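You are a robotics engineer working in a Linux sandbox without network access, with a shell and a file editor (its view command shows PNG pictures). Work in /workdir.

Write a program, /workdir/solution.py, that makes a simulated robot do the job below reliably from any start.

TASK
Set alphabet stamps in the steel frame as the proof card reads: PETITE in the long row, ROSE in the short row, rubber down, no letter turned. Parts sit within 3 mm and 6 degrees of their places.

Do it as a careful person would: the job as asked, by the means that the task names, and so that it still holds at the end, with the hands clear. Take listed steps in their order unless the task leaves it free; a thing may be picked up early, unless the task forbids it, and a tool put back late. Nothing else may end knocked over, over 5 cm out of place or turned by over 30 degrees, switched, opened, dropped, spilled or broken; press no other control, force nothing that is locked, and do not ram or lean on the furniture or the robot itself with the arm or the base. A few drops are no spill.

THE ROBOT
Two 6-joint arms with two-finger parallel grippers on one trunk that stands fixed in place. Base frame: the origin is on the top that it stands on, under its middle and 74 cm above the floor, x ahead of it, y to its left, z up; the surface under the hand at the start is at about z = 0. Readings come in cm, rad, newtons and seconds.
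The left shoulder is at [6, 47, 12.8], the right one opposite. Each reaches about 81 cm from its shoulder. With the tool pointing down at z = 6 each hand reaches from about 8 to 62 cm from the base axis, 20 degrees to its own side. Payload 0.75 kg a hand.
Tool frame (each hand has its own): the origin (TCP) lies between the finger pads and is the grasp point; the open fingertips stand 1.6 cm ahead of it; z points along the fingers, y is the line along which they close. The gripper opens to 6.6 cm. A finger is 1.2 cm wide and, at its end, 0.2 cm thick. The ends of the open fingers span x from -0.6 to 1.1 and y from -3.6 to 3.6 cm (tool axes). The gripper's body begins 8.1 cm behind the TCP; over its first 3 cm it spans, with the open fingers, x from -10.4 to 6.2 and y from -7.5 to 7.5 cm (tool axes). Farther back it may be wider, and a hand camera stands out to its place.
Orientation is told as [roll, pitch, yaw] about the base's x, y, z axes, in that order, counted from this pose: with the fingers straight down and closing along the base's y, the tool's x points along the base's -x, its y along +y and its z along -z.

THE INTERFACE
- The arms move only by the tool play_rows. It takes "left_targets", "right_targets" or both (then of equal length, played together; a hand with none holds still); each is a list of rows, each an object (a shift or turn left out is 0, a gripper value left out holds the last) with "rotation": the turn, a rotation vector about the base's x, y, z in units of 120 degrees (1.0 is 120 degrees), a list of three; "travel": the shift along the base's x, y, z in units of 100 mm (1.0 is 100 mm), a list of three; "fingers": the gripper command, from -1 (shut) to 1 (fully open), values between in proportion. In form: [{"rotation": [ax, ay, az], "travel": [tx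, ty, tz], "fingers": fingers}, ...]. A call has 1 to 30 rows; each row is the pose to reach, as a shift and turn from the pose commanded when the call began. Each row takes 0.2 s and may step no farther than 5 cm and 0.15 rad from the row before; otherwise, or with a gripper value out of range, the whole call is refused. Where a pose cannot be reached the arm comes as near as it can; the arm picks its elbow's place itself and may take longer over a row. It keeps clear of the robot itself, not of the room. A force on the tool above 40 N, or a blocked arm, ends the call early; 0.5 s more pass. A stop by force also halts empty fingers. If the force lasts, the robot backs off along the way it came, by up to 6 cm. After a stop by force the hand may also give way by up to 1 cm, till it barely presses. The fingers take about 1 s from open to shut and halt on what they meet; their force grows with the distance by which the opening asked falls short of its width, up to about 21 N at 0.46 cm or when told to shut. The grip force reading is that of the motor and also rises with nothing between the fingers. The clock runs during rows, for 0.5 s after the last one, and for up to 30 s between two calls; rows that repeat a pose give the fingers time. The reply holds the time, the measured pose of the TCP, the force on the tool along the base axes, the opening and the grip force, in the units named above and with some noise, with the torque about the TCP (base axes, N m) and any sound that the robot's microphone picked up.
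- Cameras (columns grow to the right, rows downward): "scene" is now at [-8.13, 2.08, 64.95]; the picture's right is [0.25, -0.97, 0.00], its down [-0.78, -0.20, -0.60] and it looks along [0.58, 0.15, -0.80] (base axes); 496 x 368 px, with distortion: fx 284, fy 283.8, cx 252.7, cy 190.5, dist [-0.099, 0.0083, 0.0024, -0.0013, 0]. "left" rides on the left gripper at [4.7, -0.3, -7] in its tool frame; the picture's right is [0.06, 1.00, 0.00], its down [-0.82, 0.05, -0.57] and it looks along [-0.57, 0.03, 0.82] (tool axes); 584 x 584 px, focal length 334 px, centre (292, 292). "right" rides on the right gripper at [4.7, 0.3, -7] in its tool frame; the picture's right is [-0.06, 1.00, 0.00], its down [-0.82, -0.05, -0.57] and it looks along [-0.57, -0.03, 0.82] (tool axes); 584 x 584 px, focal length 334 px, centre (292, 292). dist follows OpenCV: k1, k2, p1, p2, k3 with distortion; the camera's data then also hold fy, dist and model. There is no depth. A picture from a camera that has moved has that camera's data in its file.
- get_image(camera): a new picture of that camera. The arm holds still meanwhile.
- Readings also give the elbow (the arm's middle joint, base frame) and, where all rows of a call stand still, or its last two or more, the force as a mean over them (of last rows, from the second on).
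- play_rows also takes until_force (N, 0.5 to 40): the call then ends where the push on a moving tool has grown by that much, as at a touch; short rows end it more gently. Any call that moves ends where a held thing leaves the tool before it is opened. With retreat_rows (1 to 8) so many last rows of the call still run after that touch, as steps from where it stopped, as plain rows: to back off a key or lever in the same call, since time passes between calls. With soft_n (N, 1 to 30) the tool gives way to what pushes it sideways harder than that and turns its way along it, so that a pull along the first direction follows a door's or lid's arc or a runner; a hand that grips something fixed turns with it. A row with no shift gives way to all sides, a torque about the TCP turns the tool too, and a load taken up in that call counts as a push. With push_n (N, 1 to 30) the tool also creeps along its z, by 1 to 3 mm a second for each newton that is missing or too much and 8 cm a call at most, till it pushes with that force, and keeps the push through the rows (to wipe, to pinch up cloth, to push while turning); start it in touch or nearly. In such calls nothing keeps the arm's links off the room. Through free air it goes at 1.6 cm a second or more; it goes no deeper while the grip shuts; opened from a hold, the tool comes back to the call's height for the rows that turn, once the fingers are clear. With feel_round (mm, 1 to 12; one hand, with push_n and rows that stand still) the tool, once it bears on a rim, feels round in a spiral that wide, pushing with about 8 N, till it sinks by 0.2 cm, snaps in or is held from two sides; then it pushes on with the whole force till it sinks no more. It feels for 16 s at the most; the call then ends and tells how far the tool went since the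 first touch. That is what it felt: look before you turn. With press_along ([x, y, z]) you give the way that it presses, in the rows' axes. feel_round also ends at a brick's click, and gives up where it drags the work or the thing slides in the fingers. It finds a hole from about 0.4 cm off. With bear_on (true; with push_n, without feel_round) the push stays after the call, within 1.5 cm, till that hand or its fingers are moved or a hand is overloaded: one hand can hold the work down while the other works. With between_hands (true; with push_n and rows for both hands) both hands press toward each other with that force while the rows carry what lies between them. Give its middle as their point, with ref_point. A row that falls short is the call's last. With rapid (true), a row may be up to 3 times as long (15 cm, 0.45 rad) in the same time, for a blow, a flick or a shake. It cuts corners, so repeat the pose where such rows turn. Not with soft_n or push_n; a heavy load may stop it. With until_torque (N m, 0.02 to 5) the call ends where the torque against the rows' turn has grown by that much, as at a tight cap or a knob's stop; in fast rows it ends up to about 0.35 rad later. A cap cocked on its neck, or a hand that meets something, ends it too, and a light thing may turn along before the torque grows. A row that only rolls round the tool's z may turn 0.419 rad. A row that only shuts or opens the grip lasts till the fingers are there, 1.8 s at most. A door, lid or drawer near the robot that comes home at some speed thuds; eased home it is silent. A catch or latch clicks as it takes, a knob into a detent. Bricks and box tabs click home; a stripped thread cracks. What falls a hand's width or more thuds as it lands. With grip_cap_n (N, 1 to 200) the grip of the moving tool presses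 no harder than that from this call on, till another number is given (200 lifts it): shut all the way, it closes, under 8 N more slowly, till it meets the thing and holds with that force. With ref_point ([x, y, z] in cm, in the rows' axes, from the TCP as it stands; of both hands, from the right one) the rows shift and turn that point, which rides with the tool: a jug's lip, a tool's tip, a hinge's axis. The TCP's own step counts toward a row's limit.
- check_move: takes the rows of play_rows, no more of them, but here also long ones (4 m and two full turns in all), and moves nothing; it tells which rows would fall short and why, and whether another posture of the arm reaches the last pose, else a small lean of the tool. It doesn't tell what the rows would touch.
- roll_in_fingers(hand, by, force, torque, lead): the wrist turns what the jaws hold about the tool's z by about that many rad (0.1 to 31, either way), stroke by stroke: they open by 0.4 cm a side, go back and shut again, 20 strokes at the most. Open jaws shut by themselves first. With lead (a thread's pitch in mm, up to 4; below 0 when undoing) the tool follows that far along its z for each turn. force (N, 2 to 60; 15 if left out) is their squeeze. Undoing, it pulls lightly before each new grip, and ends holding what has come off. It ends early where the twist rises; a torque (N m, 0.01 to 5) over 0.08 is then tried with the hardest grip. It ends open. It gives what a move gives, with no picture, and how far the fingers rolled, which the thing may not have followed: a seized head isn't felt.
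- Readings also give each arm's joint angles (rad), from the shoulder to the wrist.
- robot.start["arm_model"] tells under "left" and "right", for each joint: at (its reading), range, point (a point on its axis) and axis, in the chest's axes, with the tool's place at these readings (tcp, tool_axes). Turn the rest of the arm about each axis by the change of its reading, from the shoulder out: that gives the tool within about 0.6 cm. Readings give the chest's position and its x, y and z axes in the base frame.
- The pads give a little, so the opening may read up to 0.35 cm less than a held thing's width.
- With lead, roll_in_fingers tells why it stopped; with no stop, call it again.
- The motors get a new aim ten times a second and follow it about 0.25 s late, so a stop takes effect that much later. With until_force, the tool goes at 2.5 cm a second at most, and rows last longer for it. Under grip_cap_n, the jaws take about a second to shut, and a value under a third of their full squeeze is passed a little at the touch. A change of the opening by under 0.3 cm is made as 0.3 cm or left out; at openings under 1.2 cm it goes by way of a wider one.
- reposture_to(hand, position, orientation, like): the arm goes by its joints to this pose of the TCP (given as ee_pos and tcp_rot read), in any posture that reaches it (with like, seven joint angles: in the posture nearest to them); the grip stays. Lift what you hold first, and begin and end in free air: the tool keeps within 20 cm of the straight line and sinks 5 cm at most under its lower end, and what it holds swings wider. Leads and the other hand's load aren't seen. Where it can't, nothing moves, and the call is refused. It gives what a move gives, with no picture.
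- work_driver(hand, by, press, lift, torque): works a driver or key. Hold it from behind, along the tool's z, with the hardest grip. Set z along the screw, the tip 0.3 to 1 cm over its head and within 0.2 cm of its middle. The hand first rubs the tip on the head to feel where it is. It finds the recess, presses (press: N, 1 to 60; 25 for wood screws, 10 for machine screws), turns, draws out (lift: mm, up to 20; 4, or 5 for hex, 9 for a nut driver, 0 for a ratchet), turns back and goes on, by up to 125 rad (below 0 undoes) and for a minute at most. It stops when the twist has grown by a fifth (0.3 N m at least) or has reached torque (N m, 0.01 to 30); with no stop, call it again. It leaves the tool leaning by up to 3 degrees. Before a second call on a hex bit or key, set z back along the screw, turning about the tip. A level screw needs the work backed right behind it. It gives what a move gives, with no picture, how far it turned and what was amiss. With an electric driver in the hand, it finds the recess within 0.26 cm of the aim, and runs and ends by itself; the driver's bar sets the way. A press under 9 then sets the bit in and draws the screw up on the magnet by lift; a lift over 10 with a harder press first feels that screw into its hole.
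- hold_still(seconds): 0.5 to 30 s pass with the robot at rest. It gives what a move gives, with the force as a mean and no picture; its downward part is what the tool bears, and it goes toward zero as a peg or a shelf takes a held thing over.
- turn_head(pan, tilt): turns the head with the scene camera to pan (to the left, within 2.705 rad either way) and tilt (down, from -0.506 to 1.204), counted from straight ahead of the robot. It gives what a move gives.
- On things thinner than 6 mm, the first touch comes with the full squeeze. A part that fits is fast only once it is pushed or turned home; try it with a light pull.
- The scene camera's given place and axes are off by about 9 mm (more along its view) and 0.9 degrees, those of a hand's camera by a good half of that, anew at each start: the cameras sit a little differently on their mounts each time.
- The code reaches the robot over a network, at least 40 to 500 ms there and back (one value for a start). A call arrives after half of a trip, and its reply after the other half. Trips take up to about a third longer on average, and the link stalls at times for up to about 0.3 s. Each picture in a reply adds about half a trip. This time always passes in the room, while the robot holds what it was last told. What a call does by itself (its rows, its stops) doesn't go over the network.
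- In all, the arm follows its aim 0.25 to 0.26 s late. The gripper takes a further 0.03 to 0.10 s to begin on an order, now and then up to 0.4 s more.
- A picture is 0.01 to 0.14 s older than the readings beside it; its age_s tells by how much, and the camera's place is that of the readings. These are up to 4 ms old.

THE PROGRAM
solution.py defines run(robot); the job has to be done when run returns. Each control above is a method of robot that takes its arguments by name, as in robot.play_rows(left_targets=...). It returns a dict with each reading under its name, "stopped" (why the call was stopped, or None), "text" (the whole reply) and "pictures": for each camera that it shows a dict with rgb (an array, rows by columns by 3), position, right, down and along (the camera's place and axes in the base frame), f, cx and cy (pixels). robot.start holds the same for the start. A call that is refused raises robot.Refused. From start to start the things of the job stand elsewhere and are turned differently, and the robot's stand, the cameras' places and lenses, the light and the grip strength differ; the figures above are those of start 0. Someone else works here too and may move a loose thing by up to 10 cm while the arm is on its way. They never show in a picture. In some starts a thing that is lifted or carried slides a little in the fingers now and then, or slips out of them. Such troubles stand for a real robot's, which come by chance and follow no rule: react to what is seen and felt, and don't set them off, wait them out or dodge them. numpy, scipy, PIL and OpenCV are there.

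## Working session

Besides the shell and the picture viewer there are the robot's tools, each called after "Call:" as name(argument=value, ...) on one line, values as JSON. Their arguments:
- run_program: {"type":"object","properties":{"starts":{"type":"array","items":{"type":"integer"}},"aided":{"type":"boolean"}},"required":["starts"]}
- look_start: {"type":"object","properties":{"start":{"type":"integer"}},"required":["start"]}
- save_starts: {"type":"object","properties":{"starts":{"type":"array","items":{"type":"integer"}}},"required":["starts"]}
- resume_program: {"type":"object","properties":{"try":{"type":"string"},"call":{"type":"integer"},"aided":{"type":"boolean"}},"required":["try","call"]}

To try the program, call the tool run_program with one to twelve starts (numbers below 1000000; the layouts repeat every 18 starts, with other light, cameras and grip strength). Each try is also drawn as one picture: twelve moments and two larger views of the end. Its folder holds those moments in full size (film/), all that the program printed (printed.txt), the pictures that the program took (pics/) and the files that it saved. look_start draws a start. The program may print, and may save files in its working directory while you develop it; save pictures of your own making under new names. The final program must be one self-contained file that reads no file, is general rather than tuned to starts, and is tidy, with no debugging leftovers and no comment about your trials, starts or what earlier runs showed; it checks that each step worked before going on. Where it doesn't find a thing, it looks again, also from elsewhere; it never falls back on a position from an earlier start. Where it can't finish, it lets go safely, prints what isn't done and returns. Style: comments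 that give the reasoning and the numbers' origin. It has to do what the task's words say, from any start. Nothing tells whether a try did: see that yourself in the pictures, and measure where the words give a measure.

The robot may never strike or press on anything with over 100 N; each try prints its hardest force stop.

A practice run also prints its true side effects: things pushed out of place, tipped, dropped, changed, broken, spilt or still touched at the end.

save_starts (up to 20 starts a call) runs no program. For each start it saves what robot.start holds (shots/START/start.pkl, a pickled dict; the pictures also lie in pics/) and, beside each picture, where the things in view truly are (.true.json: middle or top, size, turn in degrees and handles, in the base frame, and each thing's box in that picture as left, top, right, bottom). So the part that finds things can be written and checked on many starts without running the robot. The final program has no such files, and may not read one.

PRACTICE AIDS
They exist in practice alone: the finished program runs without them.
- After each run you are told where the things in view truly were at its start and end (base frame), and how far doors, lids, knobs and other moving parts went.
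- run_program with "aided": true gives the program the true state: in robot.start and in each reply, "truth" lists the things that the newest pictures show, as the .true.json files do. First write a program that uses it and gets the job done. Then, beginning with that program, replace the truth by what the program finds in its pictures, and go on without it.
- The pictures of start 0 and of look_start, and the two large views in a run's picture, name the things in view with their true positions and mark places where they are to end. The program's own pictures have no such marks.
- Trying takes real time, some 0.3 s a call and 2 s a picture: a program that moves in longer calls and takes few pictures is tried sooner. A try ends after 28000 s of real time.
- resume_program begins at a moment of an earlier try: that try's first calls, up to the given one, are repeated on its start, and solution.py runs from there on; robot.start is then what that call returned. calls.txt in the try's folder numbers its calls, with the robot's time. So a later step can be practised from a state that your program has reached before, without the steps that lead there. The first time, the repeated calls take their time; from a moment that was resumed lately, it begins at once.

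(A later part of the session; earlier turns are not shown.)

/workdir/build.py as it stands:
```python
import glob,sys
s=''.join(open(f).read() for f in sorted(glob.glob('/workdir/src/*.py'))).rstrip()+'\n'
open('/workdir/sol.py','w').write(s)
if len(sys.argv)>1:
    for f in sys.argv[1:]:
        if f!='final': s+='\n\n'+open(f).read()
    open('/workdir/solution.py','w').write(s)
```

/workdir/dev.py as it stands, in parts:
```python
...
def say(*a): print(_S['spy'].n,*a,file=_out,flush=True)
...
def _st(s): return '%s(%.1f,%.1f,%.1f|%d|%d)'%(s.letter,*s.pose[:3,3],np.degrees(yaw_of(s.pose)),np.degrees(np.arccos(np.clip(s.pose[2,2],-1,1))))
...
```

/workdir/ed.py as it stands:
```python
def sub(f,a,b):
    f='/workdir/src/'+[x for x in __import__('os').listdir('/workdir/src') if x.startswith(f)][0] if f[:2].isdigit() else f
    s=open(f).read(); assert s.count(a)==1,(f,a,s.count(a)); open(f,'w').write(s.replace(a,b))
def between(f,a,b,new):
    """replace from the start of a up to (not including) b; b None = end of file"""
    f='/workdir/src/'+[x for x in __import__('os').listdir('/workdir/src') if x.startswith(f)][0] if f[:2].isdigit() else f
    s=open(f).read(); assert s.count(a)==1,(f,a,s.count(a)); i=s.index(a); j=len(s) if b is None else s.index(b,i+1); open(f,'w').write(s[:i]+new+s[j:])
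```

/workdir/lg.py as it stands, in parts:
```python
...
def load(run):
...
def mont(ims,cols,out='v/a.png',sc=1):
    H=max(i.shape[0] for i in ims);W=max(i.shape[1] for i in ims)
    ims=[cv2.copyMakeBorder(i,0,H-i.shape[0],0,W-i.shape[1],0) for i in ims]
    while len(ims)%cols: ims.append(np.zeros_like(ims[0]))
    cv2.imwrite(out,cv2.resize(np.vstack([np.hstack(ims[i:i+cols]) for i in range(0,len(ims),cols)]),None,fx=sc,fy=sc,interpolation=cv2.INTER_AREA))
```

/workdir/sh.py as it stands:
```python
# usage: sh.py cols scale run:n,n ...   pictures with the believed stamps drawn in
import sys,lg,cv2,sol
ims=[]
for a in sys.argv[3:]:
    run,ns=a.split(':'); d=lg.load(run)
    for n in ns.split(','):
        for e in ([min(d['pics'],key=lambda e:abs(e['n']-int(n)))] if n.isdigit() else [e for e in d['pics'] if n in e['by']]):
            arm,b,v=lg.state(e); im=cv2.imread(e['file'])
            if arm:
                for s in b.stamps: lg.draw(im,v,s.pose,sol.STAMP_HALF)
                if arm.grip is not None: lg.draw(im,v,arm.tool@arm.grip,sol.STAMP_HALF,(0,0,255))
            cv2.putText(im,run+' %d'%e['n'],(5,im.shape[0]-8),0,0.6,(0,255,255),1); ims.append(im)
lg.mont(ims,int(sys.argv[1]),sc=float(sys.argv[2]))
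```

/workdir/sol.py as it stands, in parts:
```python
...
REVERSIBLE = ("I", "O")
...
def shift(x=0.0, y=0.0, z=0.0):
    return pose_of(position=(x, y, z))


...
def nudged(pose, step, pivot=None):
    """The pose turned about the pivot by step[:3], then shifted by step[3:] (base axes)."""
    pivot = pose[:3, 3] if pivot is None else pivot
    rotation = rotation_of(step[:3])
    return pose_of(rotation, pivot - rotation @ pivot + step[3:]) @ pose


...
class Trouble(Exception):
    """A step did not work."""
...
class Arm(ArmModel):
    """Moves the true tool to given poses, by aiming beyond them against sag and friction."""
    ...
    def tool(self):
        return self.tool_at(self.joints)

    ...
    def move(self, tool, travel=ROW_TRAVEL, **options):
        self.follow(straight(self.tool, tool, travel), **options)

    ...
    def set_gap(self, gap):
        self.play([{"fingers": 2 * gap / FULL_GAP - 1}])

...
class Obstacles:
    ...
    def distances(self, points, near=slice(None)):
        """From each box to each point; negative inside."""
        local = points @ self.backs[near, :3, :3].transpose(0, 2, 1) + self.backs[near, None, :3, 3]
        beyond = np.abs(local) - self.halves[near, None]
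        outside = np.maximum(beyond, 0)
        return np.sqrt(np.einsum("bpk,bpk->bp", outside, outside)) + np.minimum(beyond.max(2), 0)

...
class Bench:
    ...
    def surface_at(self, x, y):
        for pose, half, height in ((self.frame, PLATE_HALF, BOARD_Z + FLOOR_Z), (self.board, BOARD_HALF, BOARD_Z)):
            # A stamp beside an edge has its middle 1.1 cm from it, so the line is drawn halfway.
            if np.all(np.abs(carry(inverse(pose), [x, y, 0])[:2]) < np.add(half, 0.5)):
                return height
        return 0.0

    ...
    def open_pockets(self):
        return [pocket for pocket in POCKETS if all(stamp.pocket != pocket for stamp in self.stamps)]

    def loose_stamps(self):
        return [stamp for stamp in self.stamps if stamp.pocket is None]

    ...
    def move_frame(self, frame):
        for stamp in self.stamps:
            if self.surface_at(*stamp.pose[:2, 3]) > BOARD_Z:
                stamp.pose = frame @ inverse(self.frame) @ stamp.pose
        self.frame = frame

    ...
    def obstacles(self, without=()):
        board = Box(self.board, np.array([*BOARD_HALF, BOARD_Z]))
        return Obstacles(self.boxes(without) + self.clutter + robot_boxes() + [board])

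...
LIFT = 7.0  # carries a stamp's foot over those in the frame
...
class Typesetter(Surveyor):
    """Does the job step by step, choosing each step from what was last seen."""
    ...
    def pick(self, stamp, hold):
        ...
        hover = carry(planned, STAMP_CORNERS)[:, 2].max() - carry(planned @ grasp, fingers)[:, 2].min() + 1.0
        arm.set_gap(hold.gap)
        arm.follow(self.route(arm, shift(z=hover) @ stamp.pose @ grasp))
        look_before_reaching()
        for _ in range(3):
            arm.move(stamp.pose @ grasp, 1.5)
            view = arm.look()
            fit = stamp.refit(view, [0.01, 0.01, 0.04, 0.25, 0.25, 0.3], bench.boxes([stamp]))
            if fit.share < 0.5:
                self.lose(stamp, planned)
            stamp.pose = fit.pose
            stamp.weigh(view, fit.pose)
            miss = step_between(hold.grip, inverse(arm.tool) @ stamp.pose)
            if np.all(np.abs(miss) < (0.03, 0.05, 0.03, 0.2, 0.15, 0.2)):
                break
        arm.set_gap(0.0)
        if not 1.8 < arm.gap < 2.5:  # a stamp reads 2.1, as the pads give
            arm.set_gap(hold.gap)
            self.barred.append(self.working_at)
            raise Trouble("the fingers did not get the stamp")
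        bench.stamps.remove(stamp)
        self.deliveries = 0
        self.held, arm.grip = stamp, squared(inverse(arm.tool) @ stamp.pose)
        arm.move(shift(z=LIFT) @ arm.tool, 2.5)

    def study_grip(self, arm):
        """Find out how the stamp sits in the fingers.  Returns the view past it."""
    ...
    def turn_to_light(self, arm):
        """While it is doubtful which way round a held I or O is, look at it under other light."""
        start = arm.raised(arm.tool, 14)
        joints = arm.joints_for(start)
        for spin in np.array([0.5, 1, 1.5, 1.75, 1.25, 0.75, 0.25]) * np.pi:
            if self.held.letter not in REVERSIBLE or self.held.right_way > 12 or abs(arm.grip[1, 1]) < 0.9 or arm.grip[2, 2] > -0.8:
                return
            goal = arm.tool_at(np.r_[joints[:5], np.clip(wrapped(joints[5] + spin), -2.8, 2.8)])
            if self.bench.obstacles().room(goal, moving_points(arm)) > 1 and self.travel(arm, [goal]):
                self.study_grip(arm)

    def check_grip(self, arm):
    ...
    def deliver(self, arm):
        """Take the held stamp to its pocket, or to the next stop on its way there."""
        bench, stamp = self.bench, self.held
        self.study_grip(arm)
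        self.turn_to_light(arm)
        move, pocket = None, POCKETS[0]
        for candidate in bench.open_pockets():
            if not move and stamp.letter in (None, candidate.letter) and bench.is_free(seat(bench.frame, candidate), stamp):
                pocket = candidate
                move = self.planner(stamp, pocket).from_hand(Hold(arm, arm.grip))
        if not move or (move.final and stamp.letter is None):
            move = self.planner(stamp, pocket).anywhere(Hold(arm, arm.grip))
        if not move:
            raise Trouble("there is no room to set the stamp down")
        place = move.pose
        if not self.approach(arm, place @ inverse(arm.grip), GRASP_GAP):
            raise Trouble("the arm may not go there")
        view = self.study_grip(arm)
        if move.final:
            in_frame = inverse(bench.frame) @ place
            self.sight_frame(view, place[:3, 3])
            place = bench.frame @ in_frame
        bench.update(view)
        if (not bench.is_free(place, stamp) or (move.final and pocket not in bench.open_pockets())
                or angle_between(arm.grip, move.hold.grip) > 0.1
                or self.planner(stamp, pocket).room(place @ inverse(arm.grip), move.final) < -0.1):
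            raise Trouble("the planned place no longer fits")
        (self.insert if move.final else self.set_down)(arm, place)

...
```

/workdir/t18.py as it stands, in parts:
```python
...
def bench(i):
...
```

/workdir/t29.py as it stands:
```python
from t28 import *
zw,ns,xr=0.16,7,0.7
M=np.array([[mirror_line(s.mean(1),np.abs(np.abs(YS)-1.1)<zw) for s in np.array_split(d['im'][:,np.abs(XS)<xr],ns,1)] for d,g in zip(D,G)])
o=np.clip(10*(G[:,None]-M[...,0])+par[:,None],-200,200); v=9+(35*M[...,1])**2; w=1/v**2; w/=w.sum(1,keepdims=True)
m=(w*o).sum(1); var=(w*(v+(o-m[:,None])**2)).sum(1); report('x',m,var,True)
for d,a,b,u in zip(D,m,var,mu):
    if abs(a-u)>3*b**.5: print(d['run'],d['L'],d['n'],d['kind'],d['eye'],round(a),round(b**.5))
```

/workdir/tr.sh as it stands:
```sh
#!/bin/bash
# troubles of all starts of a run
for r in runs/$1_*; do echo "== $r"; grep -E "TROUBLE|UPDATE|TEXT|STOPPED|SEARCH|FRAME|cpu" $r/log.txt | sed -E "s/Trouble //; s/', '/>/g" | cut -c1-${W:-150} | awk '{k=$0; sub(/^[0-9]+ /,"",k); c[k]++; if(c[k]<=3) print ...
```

```bash
cd /workdir && export OMP_NUM_THREADS=1 && for r in runs/018_*; do grep -A1 "moved in the fingers" $r/log.txt | grep "  grip" | sed "s/^/${r:14} /" | cut -c1-90; done; grep -B5 -A9 "^274 TROUBLE" runs/018_start70007/log.txt | cut -c1-110;  grep -B4 "^342 TROUBLE" runs/018_start70007/log.txt | cut -c1-110; python3 sh.py 4 0.7 018_start70007:274,342,343 018_start41004:454
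```

```text
123456 181   grip [ 0.23 -0.6   0.15] [ 0.02 -0.07  0.71] 2.07
123456 322   grip [-0.25  2.06 -0.05] [1.24 0.05 2.47] 2.07
20002 164   grip [-0.01 -0.82 -0.12] [-0.05  0.02  1.16] 2.09
20002 219   grip [ 0.36 -5.92 -0.29] [-2.35 -0.1   0.68] 2.09 I odds 52
20002 395   grip [-0.73  1.31 -0.32] [-0.16  0.27  1.93] 2.09
70007 202   grip [-0.15 -1.2   0.03] [-0.05  0.03  2.81] 2.08
70007 343   grip [ 0.45 -6.56 -0.05] [-3.06 -0.27  4.03] 2.08
70007 495   grip [-0.74  0.28  0.08] [1.05 0.27 1.62] 2.08 O odds 39
9009 317   grip [ 0.18 -1.3  -0.21] [-0.31 -0.1   2.06] 2.07
266   grip [ 0.13 -0.23  0.09] [ 0.1  -0.02 -0.13] 2.08 I odds 9
266 INSERT I right [1.3 3.5] turn 0 cam +1
268     foot [ 1.85 -1.21 33.86] rot [-0.1  0.   0.1] sh 0.90 n 149 F [-3.1, -5.5, 0.6]
270     foot [ 0.31 -0.43 21.26] rot [-0.1  0.2  0. ] sh 0.89 n 131 F [-0.5, -2.5, 1.6]
272     foot [-0.61  0.82 13.09] rot [0.3 0.4 0.2] sh 0.94 n 121 F [1.4, 2.1, 2.9]
274 TROUBLE Trouble the frame is not under the hand ['deliver', 'insert', 'goes_in', 'foot']
275   grip [0.08 1.3  0.18] [ 0.42  0.06 -0.56] 2.08 I odds 10
278   grip [-0.58 -0.24  0.09] [0.37 0.08 3.55] 2.08 I odds 10
281   grip [-0.19 -0.14 -0.28] [ 0.08 -0.   -0.36] 2.08 I odds 7
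285   grip [ 0.15 -0.1  -0.01] [0.02 0.   0.11] 2.08 I odds 7
288   grip [ 0.1  -0.17  0.06] [ 0.08 -0.02 -0.24] 2.08 I odds 6
291   grip [-0.56  0.47 -0.27] [-0.18 -0.02  0.48] 2.08 I odds 4
295   grip [ 0.19 -1.25  0.3 ] [-0.09  0.11  1.62] 2.08 I odds 4
298   grip [-0.33 -0.22 -0.08] [ 0.03  0.06 -0.05] 2.08 I odds 4
302   grip [0.09 0.13 0.1 ] [ 0.84  0.18 -1.4 ] 2.08 I odds 5
334 INSERT T left [3.9 3.5] turn -0 cam -1
336     foot [ 3.2   0.56 34.6 ] rot [ 0.2 -0.  -0.2] sh 0.92 n 156 F [0.4, -0.8, 2.0]
338     foot [ 3.29  0.45 20.98] rot [ 0.2 -0.4  0.2] sh 0.98 n 155 F [0.2, 0.4, 1.2]
340     foot [ 1.38 -0.65 29.89] rot [ 0.  -0.2  0.1] sh 0.93 n 156 F [0.8, -0.5, -2.5]
342 TROUBLE Trouble the stamp has moved in the fingers ['deliver', 'insert', 'goes_in', 'foot', 'check_grip']
```

View /workdir/v/a.png

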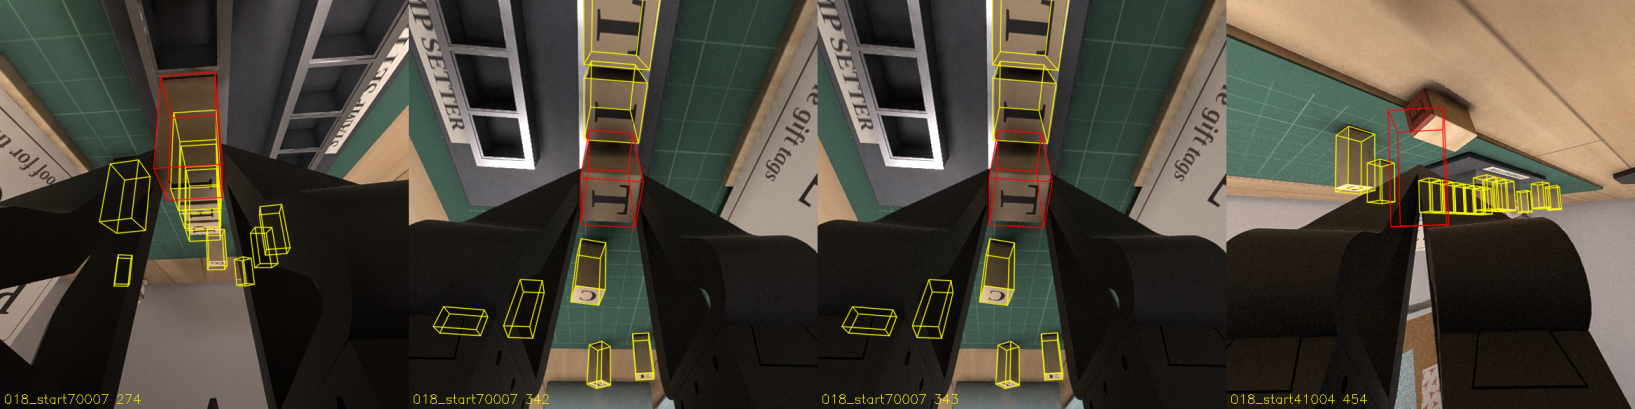

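```bash
cd /workdir && export OMP_NUM_THREADS=1 && for r in runs/01[78]_*; do echo -n "${r:14}:"; grep -B1 -E "INSERT [IO]" $r/log.txt | grep -oE "[IO] odds [0-9]+" | sed 's/ odds //' | tr '\n' ' '; done; echo; python3 t26.py io3.pkl $(ls runs | grep -E "^01[78]_") && sed -i "s/report('x',m,var,True)/report('x',m,var,len(sys.argv)>1)/" t29.py && python3 t29.py 1 | grep -E "^x|70007|\[| -[2-9]"
```

```text
24:I55 O20 25:I33 O30 26:I39 O36 27:I35 I55 I75 I87 I101 I117 I136 O35 28:I29 O35 29:I49 O33 32:I39 O22 33:I28 O39 35:I32 O47 36:I22 O41 1001:I25 O33 123456:I44 O34 20002:I47 I53 O28 300003:I25 O35 41004:I21 O41 5005:I40 O35 600006:I47 O45 70007:I9 I5 O29 O49 808008:I48 O16 9009:I34 O23 
x mean ev 5.39  neg sum -11.7  worst -2.3 wrms 4.4 min means [0.35 1.79 1.81 2.  ]
018_start70007 I -1 0 -1 0 -2 4 2 1 -0 -0 1
018_start70007 O 3 -1 8 10 10 10
```

```bash
cd /workdir && export OMP_NUM_THREADS=1 && grep -E "PICK I" runs/018_start70007/log.txt; python3 - <<'E'
import pickle,lg,cv2,numpy as np
ims=[]
for d in pickle.load(open('io3.pkl','rb')):
    if d['run'][9:]+d['L']=='70007I' and 'insert' not in d['by']:
        im=np.ascontiguousarray(np.clip(d['im'][::-1,:,::-1]*200/np.percentile(d['im'],85),0,255).astype(np.uint8)); im=cv2.resize(im,(100,200))
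        cv2.putText(im,'%s %.1f'%(d['kind'][0],d['eye'][1]),(2,12),0,0.45,(0,255,255),1); ims.append(im)
lg.mont(ims,12)
E
```

```text
229 PICK I(43.2,-4.0,3.0|156|0) right gap 3.4 pitch 28 lean 28
```

View /workdir/v/a.png

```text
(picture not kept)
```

```bash
cd /workdir && export OMP_NUM_THREADS=1 OPENBLAS_NUM_THREADS=1 && cat > e4.py <<'E'
from ed import *
sub('95','''        if not move or (move.final and stamp.letter is None):''','''        # Another grasp gives a better look at a letter that is still in doubt.
        doubt = stamp.letter is None or (stamp.letter in REVERSIBLE and stamp.right_way < 10 and self.attempts[pocket] < 3)
        if not move or (move.final and doubt):''')
sub('95','''        arm.move(shift(z=LIFT) @ arm.tool, 2.5)
''','')
sub('95','''        self.study_grip(arm)
        self.turn_to_light(arm)''','''        if arm.tool[2, 3] < 9:
            arm.move(shift(z=LIFT) @ arm.tool, 2.5)
        self.study_grip(arm)
        self.turn_to_light(arm)''')
sub('95','''            if fit.share < 0.5:
                raise Trouble("the frame is not under the hand")
            bench.move_frame(fit.pose)
''','''            if fit.share < 0.3:  # the hand's shadow can take half of the edges
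                raise Trouble("the frame is not under the hand")
            bench.move_frame(fit.pose)
''')
E
python3 e4.py && cat > inj.py <<'E'
# fault injection for practice only: open the fingers in mid-carry; shift beliefs as if a thing had been moved
_follow=Arm.follow
def _rng():
    if 'rng' not in _S: _S['rng']=np.random.default_rng(int(abs(sum(_S['spy'].start['left_ee_pos']))*1000)+SEED); _S['drops']=0
    return _S['rng']
def follow(self,path,gap=None,**o):
    r=_rng()
    if self.grip is not None and self.gap>1.5 and len(path)>3 and _S['drops']<DROPS and r.random()<P_DROP*len(path)/10:
        k=int(r.integers(2,len(path))); _follow(self,path[:k],gap,**o); _S['drops']+=1
        say('INJECT drop',_S['job'].held.letter,(self.tool@self.grip)[:3,3]); self.set_gap(2.7); self.set_gap(0.0); self.aim=None
        raise Trouble('injected drop')
    return _follow(self,path,gap,**o)
Arm.follow=follow
_fetch=Typesetter.fetch
def fetch(self):
    r=_rng(); b=self.bench
    if r.random()<P_MOVE and b.open_pockets():
        for s in [s for s in b.loose_stamps() if s.letter==b.open_pockets()[0].letter][:1]:
            for _ in range(20):
                a=r.uniform(0,6.3); p=nudged(s.pose,[0,0,r.uniform(-.6,.6),*(r.uniform(1,10)*np.array([np.cos(a),np.sin(a)])),0])
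                if b.obstacles([s]).distances(p[None,:3,3]+[0,0,1.5]).min()>1.7 and b.surface_at(*p[:2,3])==b.surface_at(*s.pose[:2,3]):
                    say('INJECT move',_st(s),p[:2,3]); s.pose=p; break
    return _fetch(self)
Typesetter.fetch=fetch
SEED,DROPS,P_DROP,P_MOVE=0,4,0.09,0.25
E
python3 build.py dev.py inj.py && sed -i 's/TROUBLE|UPDATE/INJECT|TROUBLE|UPDATE/' tr.sh
```

```text
(no output)
```

Call:
run_program(starts=[38,39,44,49], aided=true)

```text
start 38: the program ran to its end; ended at 872 s after 622 calls; force stops 0; side effects: none; picture: runs/019_start38/film.png
truly, at the start (base frame, cm): steel stamp frame middle [29.4, 17.5, 1.8], turned -91.0 degrees; letter p stamp middle [47.8, 31.1, 2.9], turned -83.0 degrees; letter e stamp middle [38.2, -16.1, 2.9], turned 157.0 degrees; letter t stamp middle [42.8, 43.6, 2.9], turned 87.0 degrees; letter i stamp middle [44.9, -3.3, 2.9], turned 41.0 degrees; letter t stamp middle [33.9, 53.8, 2.9], turned 93.0 degrees; letter e stamp middle [44.5, -13.0, 2.9], turned -3.0 degrees; letter r stamp middle [22.0, 45.3, 2.9], turned 18.0 degrees; letter o stamp middle [13.4, -7.9, 2.3], turned -18.0 degrees; letter s stamp middle [38.3, 38.3, 2.9], turned -91.0 degrees; letter e stamp middle [39.9, -5.1, 2.9], turned 66.0 degrees; letter c stamp middle [31.7, 2.4, 2.9], turned 169.0 degrees; proof card middle [45.1, 17.2, 6.8], turned -91.0 degrees; green craft board middle [35.0, 17.4, 0.3], turned -91.0 degrees; letter q stamp middle [25.6, -3.5, 2.9], turned 88.0 degrees; letter l stamp middle [26.2, 32.5, 2.9], turned 6.0 degrees
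truly, at the end (base frame, cm): steel stamp frame middle [29.4, 17.5, 1.8], turned -91.0 degrees; letter p stamp middle [32.9, 23.9, 3.7], turned -91.0 degrees; letter e stamp middle [32.8, 10.9, 3.7], turned -91.0 degrees; letter t stamp middle [32.9, 18.7, 3.7], turned -91.0 degrees; letter i stamp middle [32.9, 16.1, 3.7], turned -91.0 degrees; letter t stamp middle [32.8, 13.5, 3.7], turned -91.0 degrees; letter e stamp middle [27.0, 13.6, 3.7], turned -91.0 degrees; letter r stamp middle [27.2, 21.4, 3.7], turned -91.0 degrees; letter o stamp middle [27.1, 18.7, 3.7], turned -91.0 degrees; letter s stamp middle [27.1, 16.1, 3.7], turned -91.0 degrees; letter e stamp middle [32.9, 21.3, 3.7], turned -90.0 degrees; letter f stamp middle [32.3, 38.4, 2.9], turned 83.0 degrees; keepsake box middle [34.5, -45.0, 2.4], turned -90.0 degrees; letter b stamp middle [26.3, 38.5, 2.9], turned 80.0 degrees; letter l stamp middle [26.2, 32.5, 2.9], turned 6.0 degrees; keepsake lid middle [59.0, -45.0, 1.9], turned -90.0 degrees
PETITE and ROSE are set.

start 39: the program ran to its end; ended at 665 s after 590 calls; force stops 0; side effects: none; picture: runs/019_start39/film.png
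truly, at the start (base frame, cm): steel stamp frame middle [29.4, 12.0, 1.8], turned -90.0 degrees; letter p stamp middle [35.9, 31.0, 2.9], turned -62.0 degrees; letter e stamp middle [17.9, 21.8, 1.1], turned -64.0 degrees; letter t stamp middle [42.9, 42.2, 2.9], turned -114.0 degrees; letter i stamp middle [43.5, -5.1, 2.9], turned -108.0 degrees; letter t stamp middle [46.8, 36.9, 2.9], turned -162.0 degrees; letter e stamp middle [42.2, -10.8, 2.9], turned -47.0 degrees; letter r stamp middle [23.4, 43.6, 2.9], turned -100.0 degrees; letter o stamp middle [16.7, -15.9, 1.1], turned 74.0 degrees; letter s stamp middle [43.5, 27.5, 2.9], turned 84.0 degrees; letter e stamp middle [31.4, -15.4, 2.9], turned 114.0 degrees; letter q stamp middle [26.0, -9.0, 2.9], turned 89.0 degrees; letter c stamp middle [32.0, -3.0, 2.9], turned 170.0 degrees; proof card middle [45.1, 12.0, 6.8], turned -90.0 degrees; green craft board middle [35.0, 12.0, 0.3], turned -90.0 degrees; letter l stamp middle [26.0, 27.0, 2.9], turned 7.0 degrees
truly, at the end (base frame, cm): steel stamp frame middle [29.4, 12.0, 1.8], turned -90.0 degrees; letter p stamp middle [32.9, 18.5, 3.7], turned -90.0 degrees; letter e stamp middle [27.1, 8.1, 3.7], turned -90.0 degrees; letter t stamp middle [32.9, 13.3, 3.7], turned -90.0 degrees; letter i stamp middle [32.9, 10.7, 3.7], turned -90.0 degrees; letter t stamp middle [32.9, 8.1, 3.7], turned -90.0 degrees; letter e stamp middle [32.9, 5.5, 3.7], turned -90.0 degrees; letter r stamp middle [27.1, 15.9, 3.7], turned -90.0 degrees; letter o stamp middle [27.1, 13.3, 3.7], turned -90.0 degrees; letter s stamp middle [27.1, 10.7, 3.7], turned -90.0 degrees; letter e stamp middle [32.9, 15.9, 3.7], turned -90.0 degrees; keepsake box middle [34.5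, -50.0, 2.4], turned -90.0 degrees; letter f stamp middle [32.0, 33.0, 2.9], turned 84.0 degrees; letter b stamp middle [26.0, 33.0, 2.9], turned 81.0 degrees; letter l stamp middle [26.0, 27.0, 2.9], turned 7.0 degrees; keepsake lid middle [59.0, -50.0, 1.9], turned -90.0 degrees
PETITE and ROSE are set.

start 44: the program ran to its end; ended at 1014 s after 818 calls; force stops 0; side effects: none; picture: runs/019_start44/film.png
truly, at the start (base frame, cm): steel stamp frame middle [29.4, 7.0, 1.8], turned -90.0 degrees; letter p stamp middle [37.3, 21.4, 2.9], turned 14.0 degrees; letter e stamp middle [37.3, -27.5, 2.9], turned -63.0 degrees; letter t stamp middle [45.0, 36.7, 2.9], turned -136.0 degrees; letter i stamp middle [40.9, -14.0, 2.9], turned 28.0 degrees; letter t stamp middle [32.5, 34.8, 2.9], turned -109.0 degrees; letter e stamp middle [34.2, -18.0, 2.9], turned -101.0 degrees; letter r stamp middle [26.7, 39.3, 2.9], turned 95.0 degrees; letter o stamp middle [15.2, -21.7, 2.3], turned -169.0 degrees; letter s stamp middle [46.1, 27.7, 2.9], turned 16.0 degrees; letter e stamp middle [27.0, -6.9, 2.9], turned -170.0 degrees; letter q stamp middle [26.0, -14.0, 2.9], turned 89.0 degrees; napkin middle [54.9, 68.5, 2.5], its own corners [[58.0, 77.7, 0.2], [52.7, 71.9, 1.0], [56.8, 56.8, 0.0], [61.9, 59.4, 4.8]], 18% lying open; letter c stamp middle [32.0, -8.0, 2.9], turned 170.0 degrees; keepsake box middle [34.5, -55.0, 2.4], turned -90.0 degrees; letter f stamp middle [32.0, 28.0, 2.9], turned 84.0 degrees
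truly, at the end (base frame, cm): steel stamp frame middle [29.4, 7.0, 1.8], turned -90.0 degrees; letter p stamp middle [32.9, 13.5, 3.7], turned -90.0 degrees; letter e stamp middle [32.9, 0.5, 3.7], turned -90.0 degrees; letter t stamp middle [32.9, 8.3, 3.7], turned -90.0 degrees; letter i stamp middle [32.9, 5.7, 3.7], turned -90.0 degrees; letter t stamp middle [32.9, 3.1, 3.7], turned -90.0 degrees; letter e stamp middle [32.9, 10.9, 3.7], turned -90.0 degrees; letter r stamp middle [27.1, 10.9, 3.7], turned -90.0 degrees; letter o stamp middle [27.1, 8.3, 3.7], turned -90.0 degrees; letter s stamp middle [27.1, 5.7, 3.7], turned -90.0 degrees; letter e stamp middle [27.1, 3.1, 3.7], turned -90.0 degrees; keepsake box middle [34.5, -55.0, 2.4], turned -90.0 degrees; letter f stamp middle [32.0, 28.0, 2.9], turned 84.0 degrees; letter b stamp middle [26.0, 28.0, 2.9], turned 81.0 degrees; letter l stamp middle [26.0, 22.0, 2.9], turned 7.0 degrees; keepsake lid middle [59.0, -55.0, 1.9], turned -90.0 degrees
PETITE and ROSE are set.

start 49: the program ran to its end; ended at 2002 s after 1592 calls; force stops 0; side effects: none; picture: runs/019_start49/film.png
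truly, at the start (base frame, cm): steel stamp frame middle [28.5, 4.3, 1.8], turned -4.0 degrees; letter p stamp middle [46.3, 27.2, 2.9], turned -1.0 degrees; letter e stamp middle [46.6, -24.9, 2.9], turned 80.0 degrees; letter t stamp middle [44.7, 32.2, 2.9], turned 57.0 degrees; letter i stamp middle [43.6, -9.1, 2.9], turned -116.0 degrees; letter t stamp middle [31.2, 41.5, 2.9], turned 7.0 degrees; letter e stamp middle [30.9, -12.2, 2.9], turned -90.0 degrees; letter r stamp middle [14.1, 31.0, 2.3], turned 27.0 degrees; letter o stamp middle [24.7, -26.1, 2.9], turned 8.0 degrees; letter s stamp middle [42.7, 25.1, 2.9], turned 78.0 degrees; letter e stamp middle [38.1, -15.0, 2.9], turned 99.0 degrees; proof card middle [45.1, 7.0, 6.8], turned -90.0 degrees; green craft board middle [35.0, 7.0, 0.3], turned -90.0 degrees; letter c stamp middle [32.0, -8.0, 2.9], turned 170.0 degrees; letter l stamp middle [26.0, 22.0, 2.9], turned 7.0 degrees; letter q stamp middle [26.0, -14.0, 2.9], turned 89.0 degrees
truly, at the end (base frame, cm): steel stamp frame middle [28.5, 4.3, 1.8], turned -4.0 degrees; letter p stamp middle [22.3, 8.3, 3.7], turned -4.0 degrees; letter e stamp middle [29.7, 1.0, 4.1], turned -94.0 degrees; letter t stamp middle [27.5, 7.9, 3.7], turned -5.0 degrees; letter i stamp middle [30.1, 7.8, 3.7], turned -5.0 degrees; letter t stamp middle [32.7, 7.5, 3.7], turned -4.0 degrees; letter e stamp middle [35.3, 7.4, 3.7], turned -3.0 degrees; letter r stamp middle [24.5, 2.3, 3.7], turned -5.0 degrees; letter o stamp middle [27.1, 2.1, 3.7], turned -5.0 degrees; letter s stamp middle [13.8, 24.1, 2.3], turned 180.0 degrees; letter e stamp middle [24.9, 8.1, 3.7], turned -5.0 degrees; keepsake box middle [34.5, -55.0, 2.4], turned -90.0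 degrees; letter f stamp middle [32.0, 28.0, 2.9], turned 84.0 degrees; letter b stamp middle [26.0, 28.0, 2.9], turned 81.0 degrees; letter l stamp middle [27.5, 22.3, 2.9], turned 65.0 degrees; keepsake lid middle [59.0, -55.0, 1.9], turned -90.0 degrees
Not done: the rows read PETITE and RO__.  Last trouble: the P has gone missing.
```

```bash
cd /workdir && ls && wc -l src/*.py && H=60 ./tr.sh 019
```

```text
build.py
cal.pkl
collect.py
data.py
dev.py
e1.py
e2.py
e3.py
e4.py
ed.py
ef.py
ev.sh
fits.pkl
g.py
glyphs.txt
inj.py
io.pkl
io2.pkl
io3.pkl
keep
kin.py
letters.pkl
lg.py
m.py
mont.py
pics
poses.pkl
probe.py
runs
sh.py
shots
sol.py
solution.py
src
start0
t1.py
t10.py
t11.py
t12.py
t13.py
t14.py
t15.py
t16.py
t17.py
t18.py
t2.py
t20.py
t21.py
t22.py
t23.py
t24.py
t25.py
t26.py
t27.py
t28.py
t29.py
t3.py
t4.py
t5.py
t6.py
t7.py
t8.py
t9.py
tab.py
tr.sh
v
    23 src/10_head.py
    86 src/20_things.py
   119 src/30_poses.py
   276 src/40_edges.py
    82 src/45_scene.py
   244 src/50_detect.py
   173 src/60_arm.py
   156 src/70_motion.py
    74 src/75_room.py
   133 src/80_bench.py
   149 src/85_plan.py
   212 src/90_survey.py
   355 src/95_job.py
  2082 total
== runs/019_start38
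83 INJECT move P(48.1,30.7,3.0|-83|0) [47.37 21.17]
148   UPDATE gone [] new ['P(48.1,30.6,2.9|-84|0)']
280 INJECT move T(34.4,53.5,2.9|92|0) [35.6  53.67]
285 TROUBLE the planned grasp no longer fits ['fetch>fetch>pick>look_before_reaching']
481 INJECT move E(16.1,2.0,2.3|0|0) [17.15  3.22]
487 TROUBLE the planned grasp no longer fits ['fetch>fetch>pick>look_before_reaching']
502 INJECT drop E [19.73  5.2   9.84]
504 TROUBLE injected drop ['deliver>approach>travel>follow']
507 TROUBLE the E has gone missing ['deliver>study_grip>lose']
507 SEARCH_NEAR [19.67  5.13 15.56]
510   UPDATE gone [] new ['None(14.7,6.3,1.1|-110|85)']
572 TROUBLE the planned place no longer fits ['deliver']
603 INJECT drop E [27.25 13.33  7.66]
605 TROUBLE injected drop ['deliver>insert>follow']
608 TROUBLE the E has gone missing ['deliver>study_grip>lose']
608 SEARCH_NEAR [27.   14.1  11.83]
611   UPDATE gone [] new ['E(27.2,13.3,3.8|-91|0)']
622 cpu 26 clock 871.5
== runs/019_start39
150 INJECT move E(42.6,-10.7,3.0|-47|0) [ 39.05 -12.34]
220   UPDATE gone [] new ['E(42.7,-10.6,3.0|-47|0)']
260 TROUBLE the stamp has moved in the fingers ['deliver>insert>goes_in>foot>check_grip']
280 INJECT move T(47.1,37.0,2.8|-161|0) [49.32 40.4 ]
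286   UPDATE gone ['T(49.3,40.4,2.8|-147|0)'] new []
286 TROUBLE the T has gone missing ['fetch>fetch>pick>look_before_reaching>lose']
286 SEARCH_NEAR [49.32 40.4   2.78]
289   UPDATE gone [] new ['T(47.1,36.9,3.2|-161|0)']
330 INJECT move E(39.0,-12.3,3.0|-19|0) [ 47.8  -14.33]
364 INJECT move R(23.6,43.6,2.9|-99|0) [21.61 40.69]
373   UPDATE gone ['R(21.6,40.7,2.9|-107|0)'] new ['R(23.6,43.6,2.9|-100|0)']
373 TROUBLE the R has gone missing ['fetch>fetch>pick>look_before_reaching>lose']
373 SEARCH_NEAR [21.61 40.69  2.91]
382 INJECT move R(23.6,43.6,2.9|-100|0) [24.75 44.91]
386 TROUBLE the planned grasp no longer fits ['fetch>fetch>pick>look_before_reaching']
517   UPDATE gone ['E(47.8,-14.3,3.0|-30|0)'] new []
517 TROUBLE the E has gone missing ['fetch>fetch>pick>look_before_reaching>lose']
517 SEARCH_NEAR [ 47.8  -14.33   3.03]
590 cpu 27 clock 664.5
== runs/019_start44
190 INJECT move I(40.9,-14.3,3.0|-151|0) [ 43.6  -16.16]
196   UPDATE gone ['I(43.6,-16.2,3.0|-148|0)'] new ['I(40.9,-14.3,2.9|28|0)']
196 TROUBLE the I has gone missing ['fetch>fetch>pick>look_before_reaching>lose']
196 SEARCH_NEAR [ 43.6  -16.16   2.96]
224 INJECT drop I [34.13  1.45 11.57]
226 TROUBLE injected drop ['deliver>approach>travel>follow']
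229 TROUBLE the I has gone missing ['deliver>study_grip>lose']
229 SEARCH_NEAR [34.31  0.94 17.69]
232   UPDATE gone [] new ['None(38.4,-7.2,1.7|53|90)']
255   UPDATE gone ['I(38.3,-7.2,1.6|54|86)'] new []
255 TROUBLE the I has gone missing ['fetch>fetch>pick>look_before_reaching>lose']
255 SEARCH_NEAR [38.35 -7.22  1.69]
258   UPDATE gone [] new ['None(42.8,-15.4,1.7|48|90)']
297 INJECT move I(46.1,-24.1,3.0|0|0) [ 47.12 -18.77]
335   UPDATE gone [] new ['I(46.1,-24.0,2.8|0|0)']
438 INJECT move I(47.1,-18.8,3.0|0|0) [ 49.98 -19.18]
458 INJECT drop S [37.69 14.4  11.13]
459 TEXT heard: thud
460 TROUBLE injected drop ['deliver>approach>travel>follow']
463 TROUBLE the S has gone missing ['deliver>study_grip>lose']
463 SEARCH_NEAR [37.84 14.13 16.09]
466   UPDATE gone [] new ['S(37.6,14.3,3.0|152|0)']
475 INJECT move I(50.0,-19.2,3.0|0|0) [ 42.77 -17.58]
524 INJECT drop E [27.61 -3.4  10.96]
526 TROUBLE injected drop ['deliver>approach>travel>follow']
529 TROUBLE the E has gone missing ['deliver>study_grip>lose']
529 SEARCH_NEAR [28.01 -2.9  16.38]
532   UPDATE gone [] new ['None(29.0,-6.6,1.7|-136|91)']
538   UPDATE gone ['I(42.8,-17.6,3.0|29|0)'] new []
574 INJECT move I(46.1,-24.0,2.8|0|0) [ 42.51 -26.33]
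642   UPDATE gone [] new ['I(46.1,-23.9,3.0|1|0)']
653 TROUBLE the fingers did not get the stamp ['fetch>fetch>pick']
658   UPDATE gone ['I(42.2,-26.4,3.0|0|5)'] new []
658 TROUBLE the I has gone missing ['fetch>fetch>pick>look_before_reaching>lose']
658 SEARCH_NEAR [ 42.24 -26.4    2.99]
685 INJECT drop I [ 44.76 -16.11  10.22]
690 TROUBLE the I has gone missing ['deliver>study_grip>lose']
690 SEARCH_NEAR [ 45.56 -16.22  16.02]
696   UPDATE gone [] new ['None(51.4,-17.0,1.1|-14|86)']
730 TROUBLE the planned grasp no longer fits ['fetch>fetch>pick>look_before_reaching']
757 INJECT move I(14.0,-0.0,2.3|136|1) [16.58 -1.08]
764   UPDATE gone ['I(16.6,-1.1,2.3|124|1)'] new ['I(14.1,-0.2,2.0|135|2)']
764 SEARCH_NEAR [16.58 -1.08  2.3 ]
818 cpu 42 clock 1014.3
== runs/019_start49
1 TEXT left hand out of reach, approached as far as the arm can: row 2 (row 2: the arm is stretched; short by 0.3 cm and 0.0 rad)
97 INJECT drop P [31.63 12.4  11.39]
99 TROUBLE injected drop ['deliver>approach>travel>follow']
102 TROUBLE the P has gone missing ['deliver>study_grip>lose']
102 SEARCH_NEAR [31.81 12.57 16.85]
105   UPDATE gone [] new ['None(25.2,13.2,1.7|-102|84)']
133 INJECT drop P [16.53 17.26 12.25]
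134 TEXT heard: thud
135 TROUBLE injected drop ['deliver>approach>travel>follow']
138 TROUBLE the P has gone missing ['deliver>study_grip>lose']
138 SEARCH_NEAR [16.7  18.24 17.33]
141   UPDATE gone [] new ['None(24.6,20.2,1.7|91|87)']
193 TROUBLE the arm may not go there ['deliver']
198 TROUBLE the planned place no longer fits ['deliver']
205 INJECT drop P [15.89 19.24  8.62]
207 TROUBLE injected drop ['deliver>set_down>follow']
210 TROUBLE the P has gone missing ['deliver>study_grip>lose']
210 SEARCH_NEAR [15.62 18.88 13.9 ]
214   UPDATE gone [] new ['None(19.5,14.9,1.1|-177|89)']
245 INJECT drop E [29.78  2.96 11.01]
247 TROUBLE injected drop ['deliver>approach>travel>follow']
250 TROUBLE the E has gone missing ['deliver>study_grip>lose']
250 SEARCH_NEAR [29.13  3.58 16.36]
261   UPDATE gone [] new ['None(27.4,0.5,2.5|33|86)']
264   UPDATE gone ['None(27.4,0.5,2.5|33|86)'] new []
316 TROUBLE the stamp does not go in ['deliver>insert']
543   UPDATE gone [] new ['None(27.1,1.0,2.5|-51|88)']
543 TROUBLE the planned place no longer fits ['deliver']
545 TROUBLE the arm may not go there ['deliver']
562   UPDATE gone ['None(27.1,1.0,2.5|-51|88)'] new []
581   UPDATE gone [] new ['None(27.1,0.9,2.5|-50|86)']
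581 TROUBLE the planned place no longer fits ['deliver']
598   UPDATE gone ['None(27.1,0.9,2.5|-50|86)'] new []
617   UPDATE gone [] new ['None(27.0,0.9,2.5|-51|85)']
634   UPDATE gone ['None(27.0,0.9,2.5|-51|85)'] new []
634 INJECT move P(19.4,15.0,1.1|2|89) [18.   18.84]
655   UPDATE gone [] new ['None(27.0,0.9,2.5|-51|86)']
672   UPDATE gone ['None(27.0,0.9,2.5|-51|86)'] new []
705 TROUBLE the stamp has moved in the fingers ['deliver>insert>goes_in>foot>check_grip']
732 TROUBLE the stamp has moved in the fingers ['deliver>insert>goes_in>foot>check_grip']
742 TROUBLE the stamp has moved in the fingers ['deliver>insert>goes_in>foot>check_grip']
777   UPDATE gone ['O(11.7,6.3,3.2|179|3)'] new ['None(16.4,6.6,1.1|91|89)']
777 TROUBLE the O has gone missing ['put_aside>release>lose']
777 SEARCH_NEAR [11.73  6.28  3.16]
792   UPDATE gone ['P(18.0,18.8,1.1|3|89)'] new ['None(19.5,14.9,1.1|2|89)']
893   UPDATE gone [] new ['None(28.2,2.5,2.5|-49|89)']
909   UPDATE gone ['None(28.2,2.5,2.5|-49|89)'] new []
909 INJECT move P(19.4,14.9,1.1|3|90) [16.88  8.86]
950 TROUBLE the stamp does not go in ['deliver>insert']
956   UPDATE gone ['P(16.9,8.9,1.1|-24|90)'] new ['None(19.3,14.9,1.1|-112|90)']
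1025 TROUBLE the frame was not where it had been ['deliver>sight_frame']
1036 TROUBLE the frame was not where it had been ['deliver>sight_frame']
1047 TROUBLE the frame was not where it had been ['deliver>sight_frame']
1156 INJECT move P(19.3,14.9,1.1|2|90) [16.63 14.13]
1160   UPDATE gone ['P(16.6,14.1,1.1|27|90)'] new ['None(19.4,14.9,1.1|3|89)']
1189 TROUBLE the planned grasp no longer fits ['fetch>fetch>pick>look_before_reaching']
1213 INJECT move P(14.0,16.1,1.1|0|89) [16.72 19.48]
1219   UPDATE gone ['P(16.7,19.5,1.1|-31|89)'] new []
1219 TROUBLE the P has gone missing ['fetch>fetch>pick>look_before_reaching>lose']
1219 SEARCH_NEAR [16.72 19.48  1.07]
```

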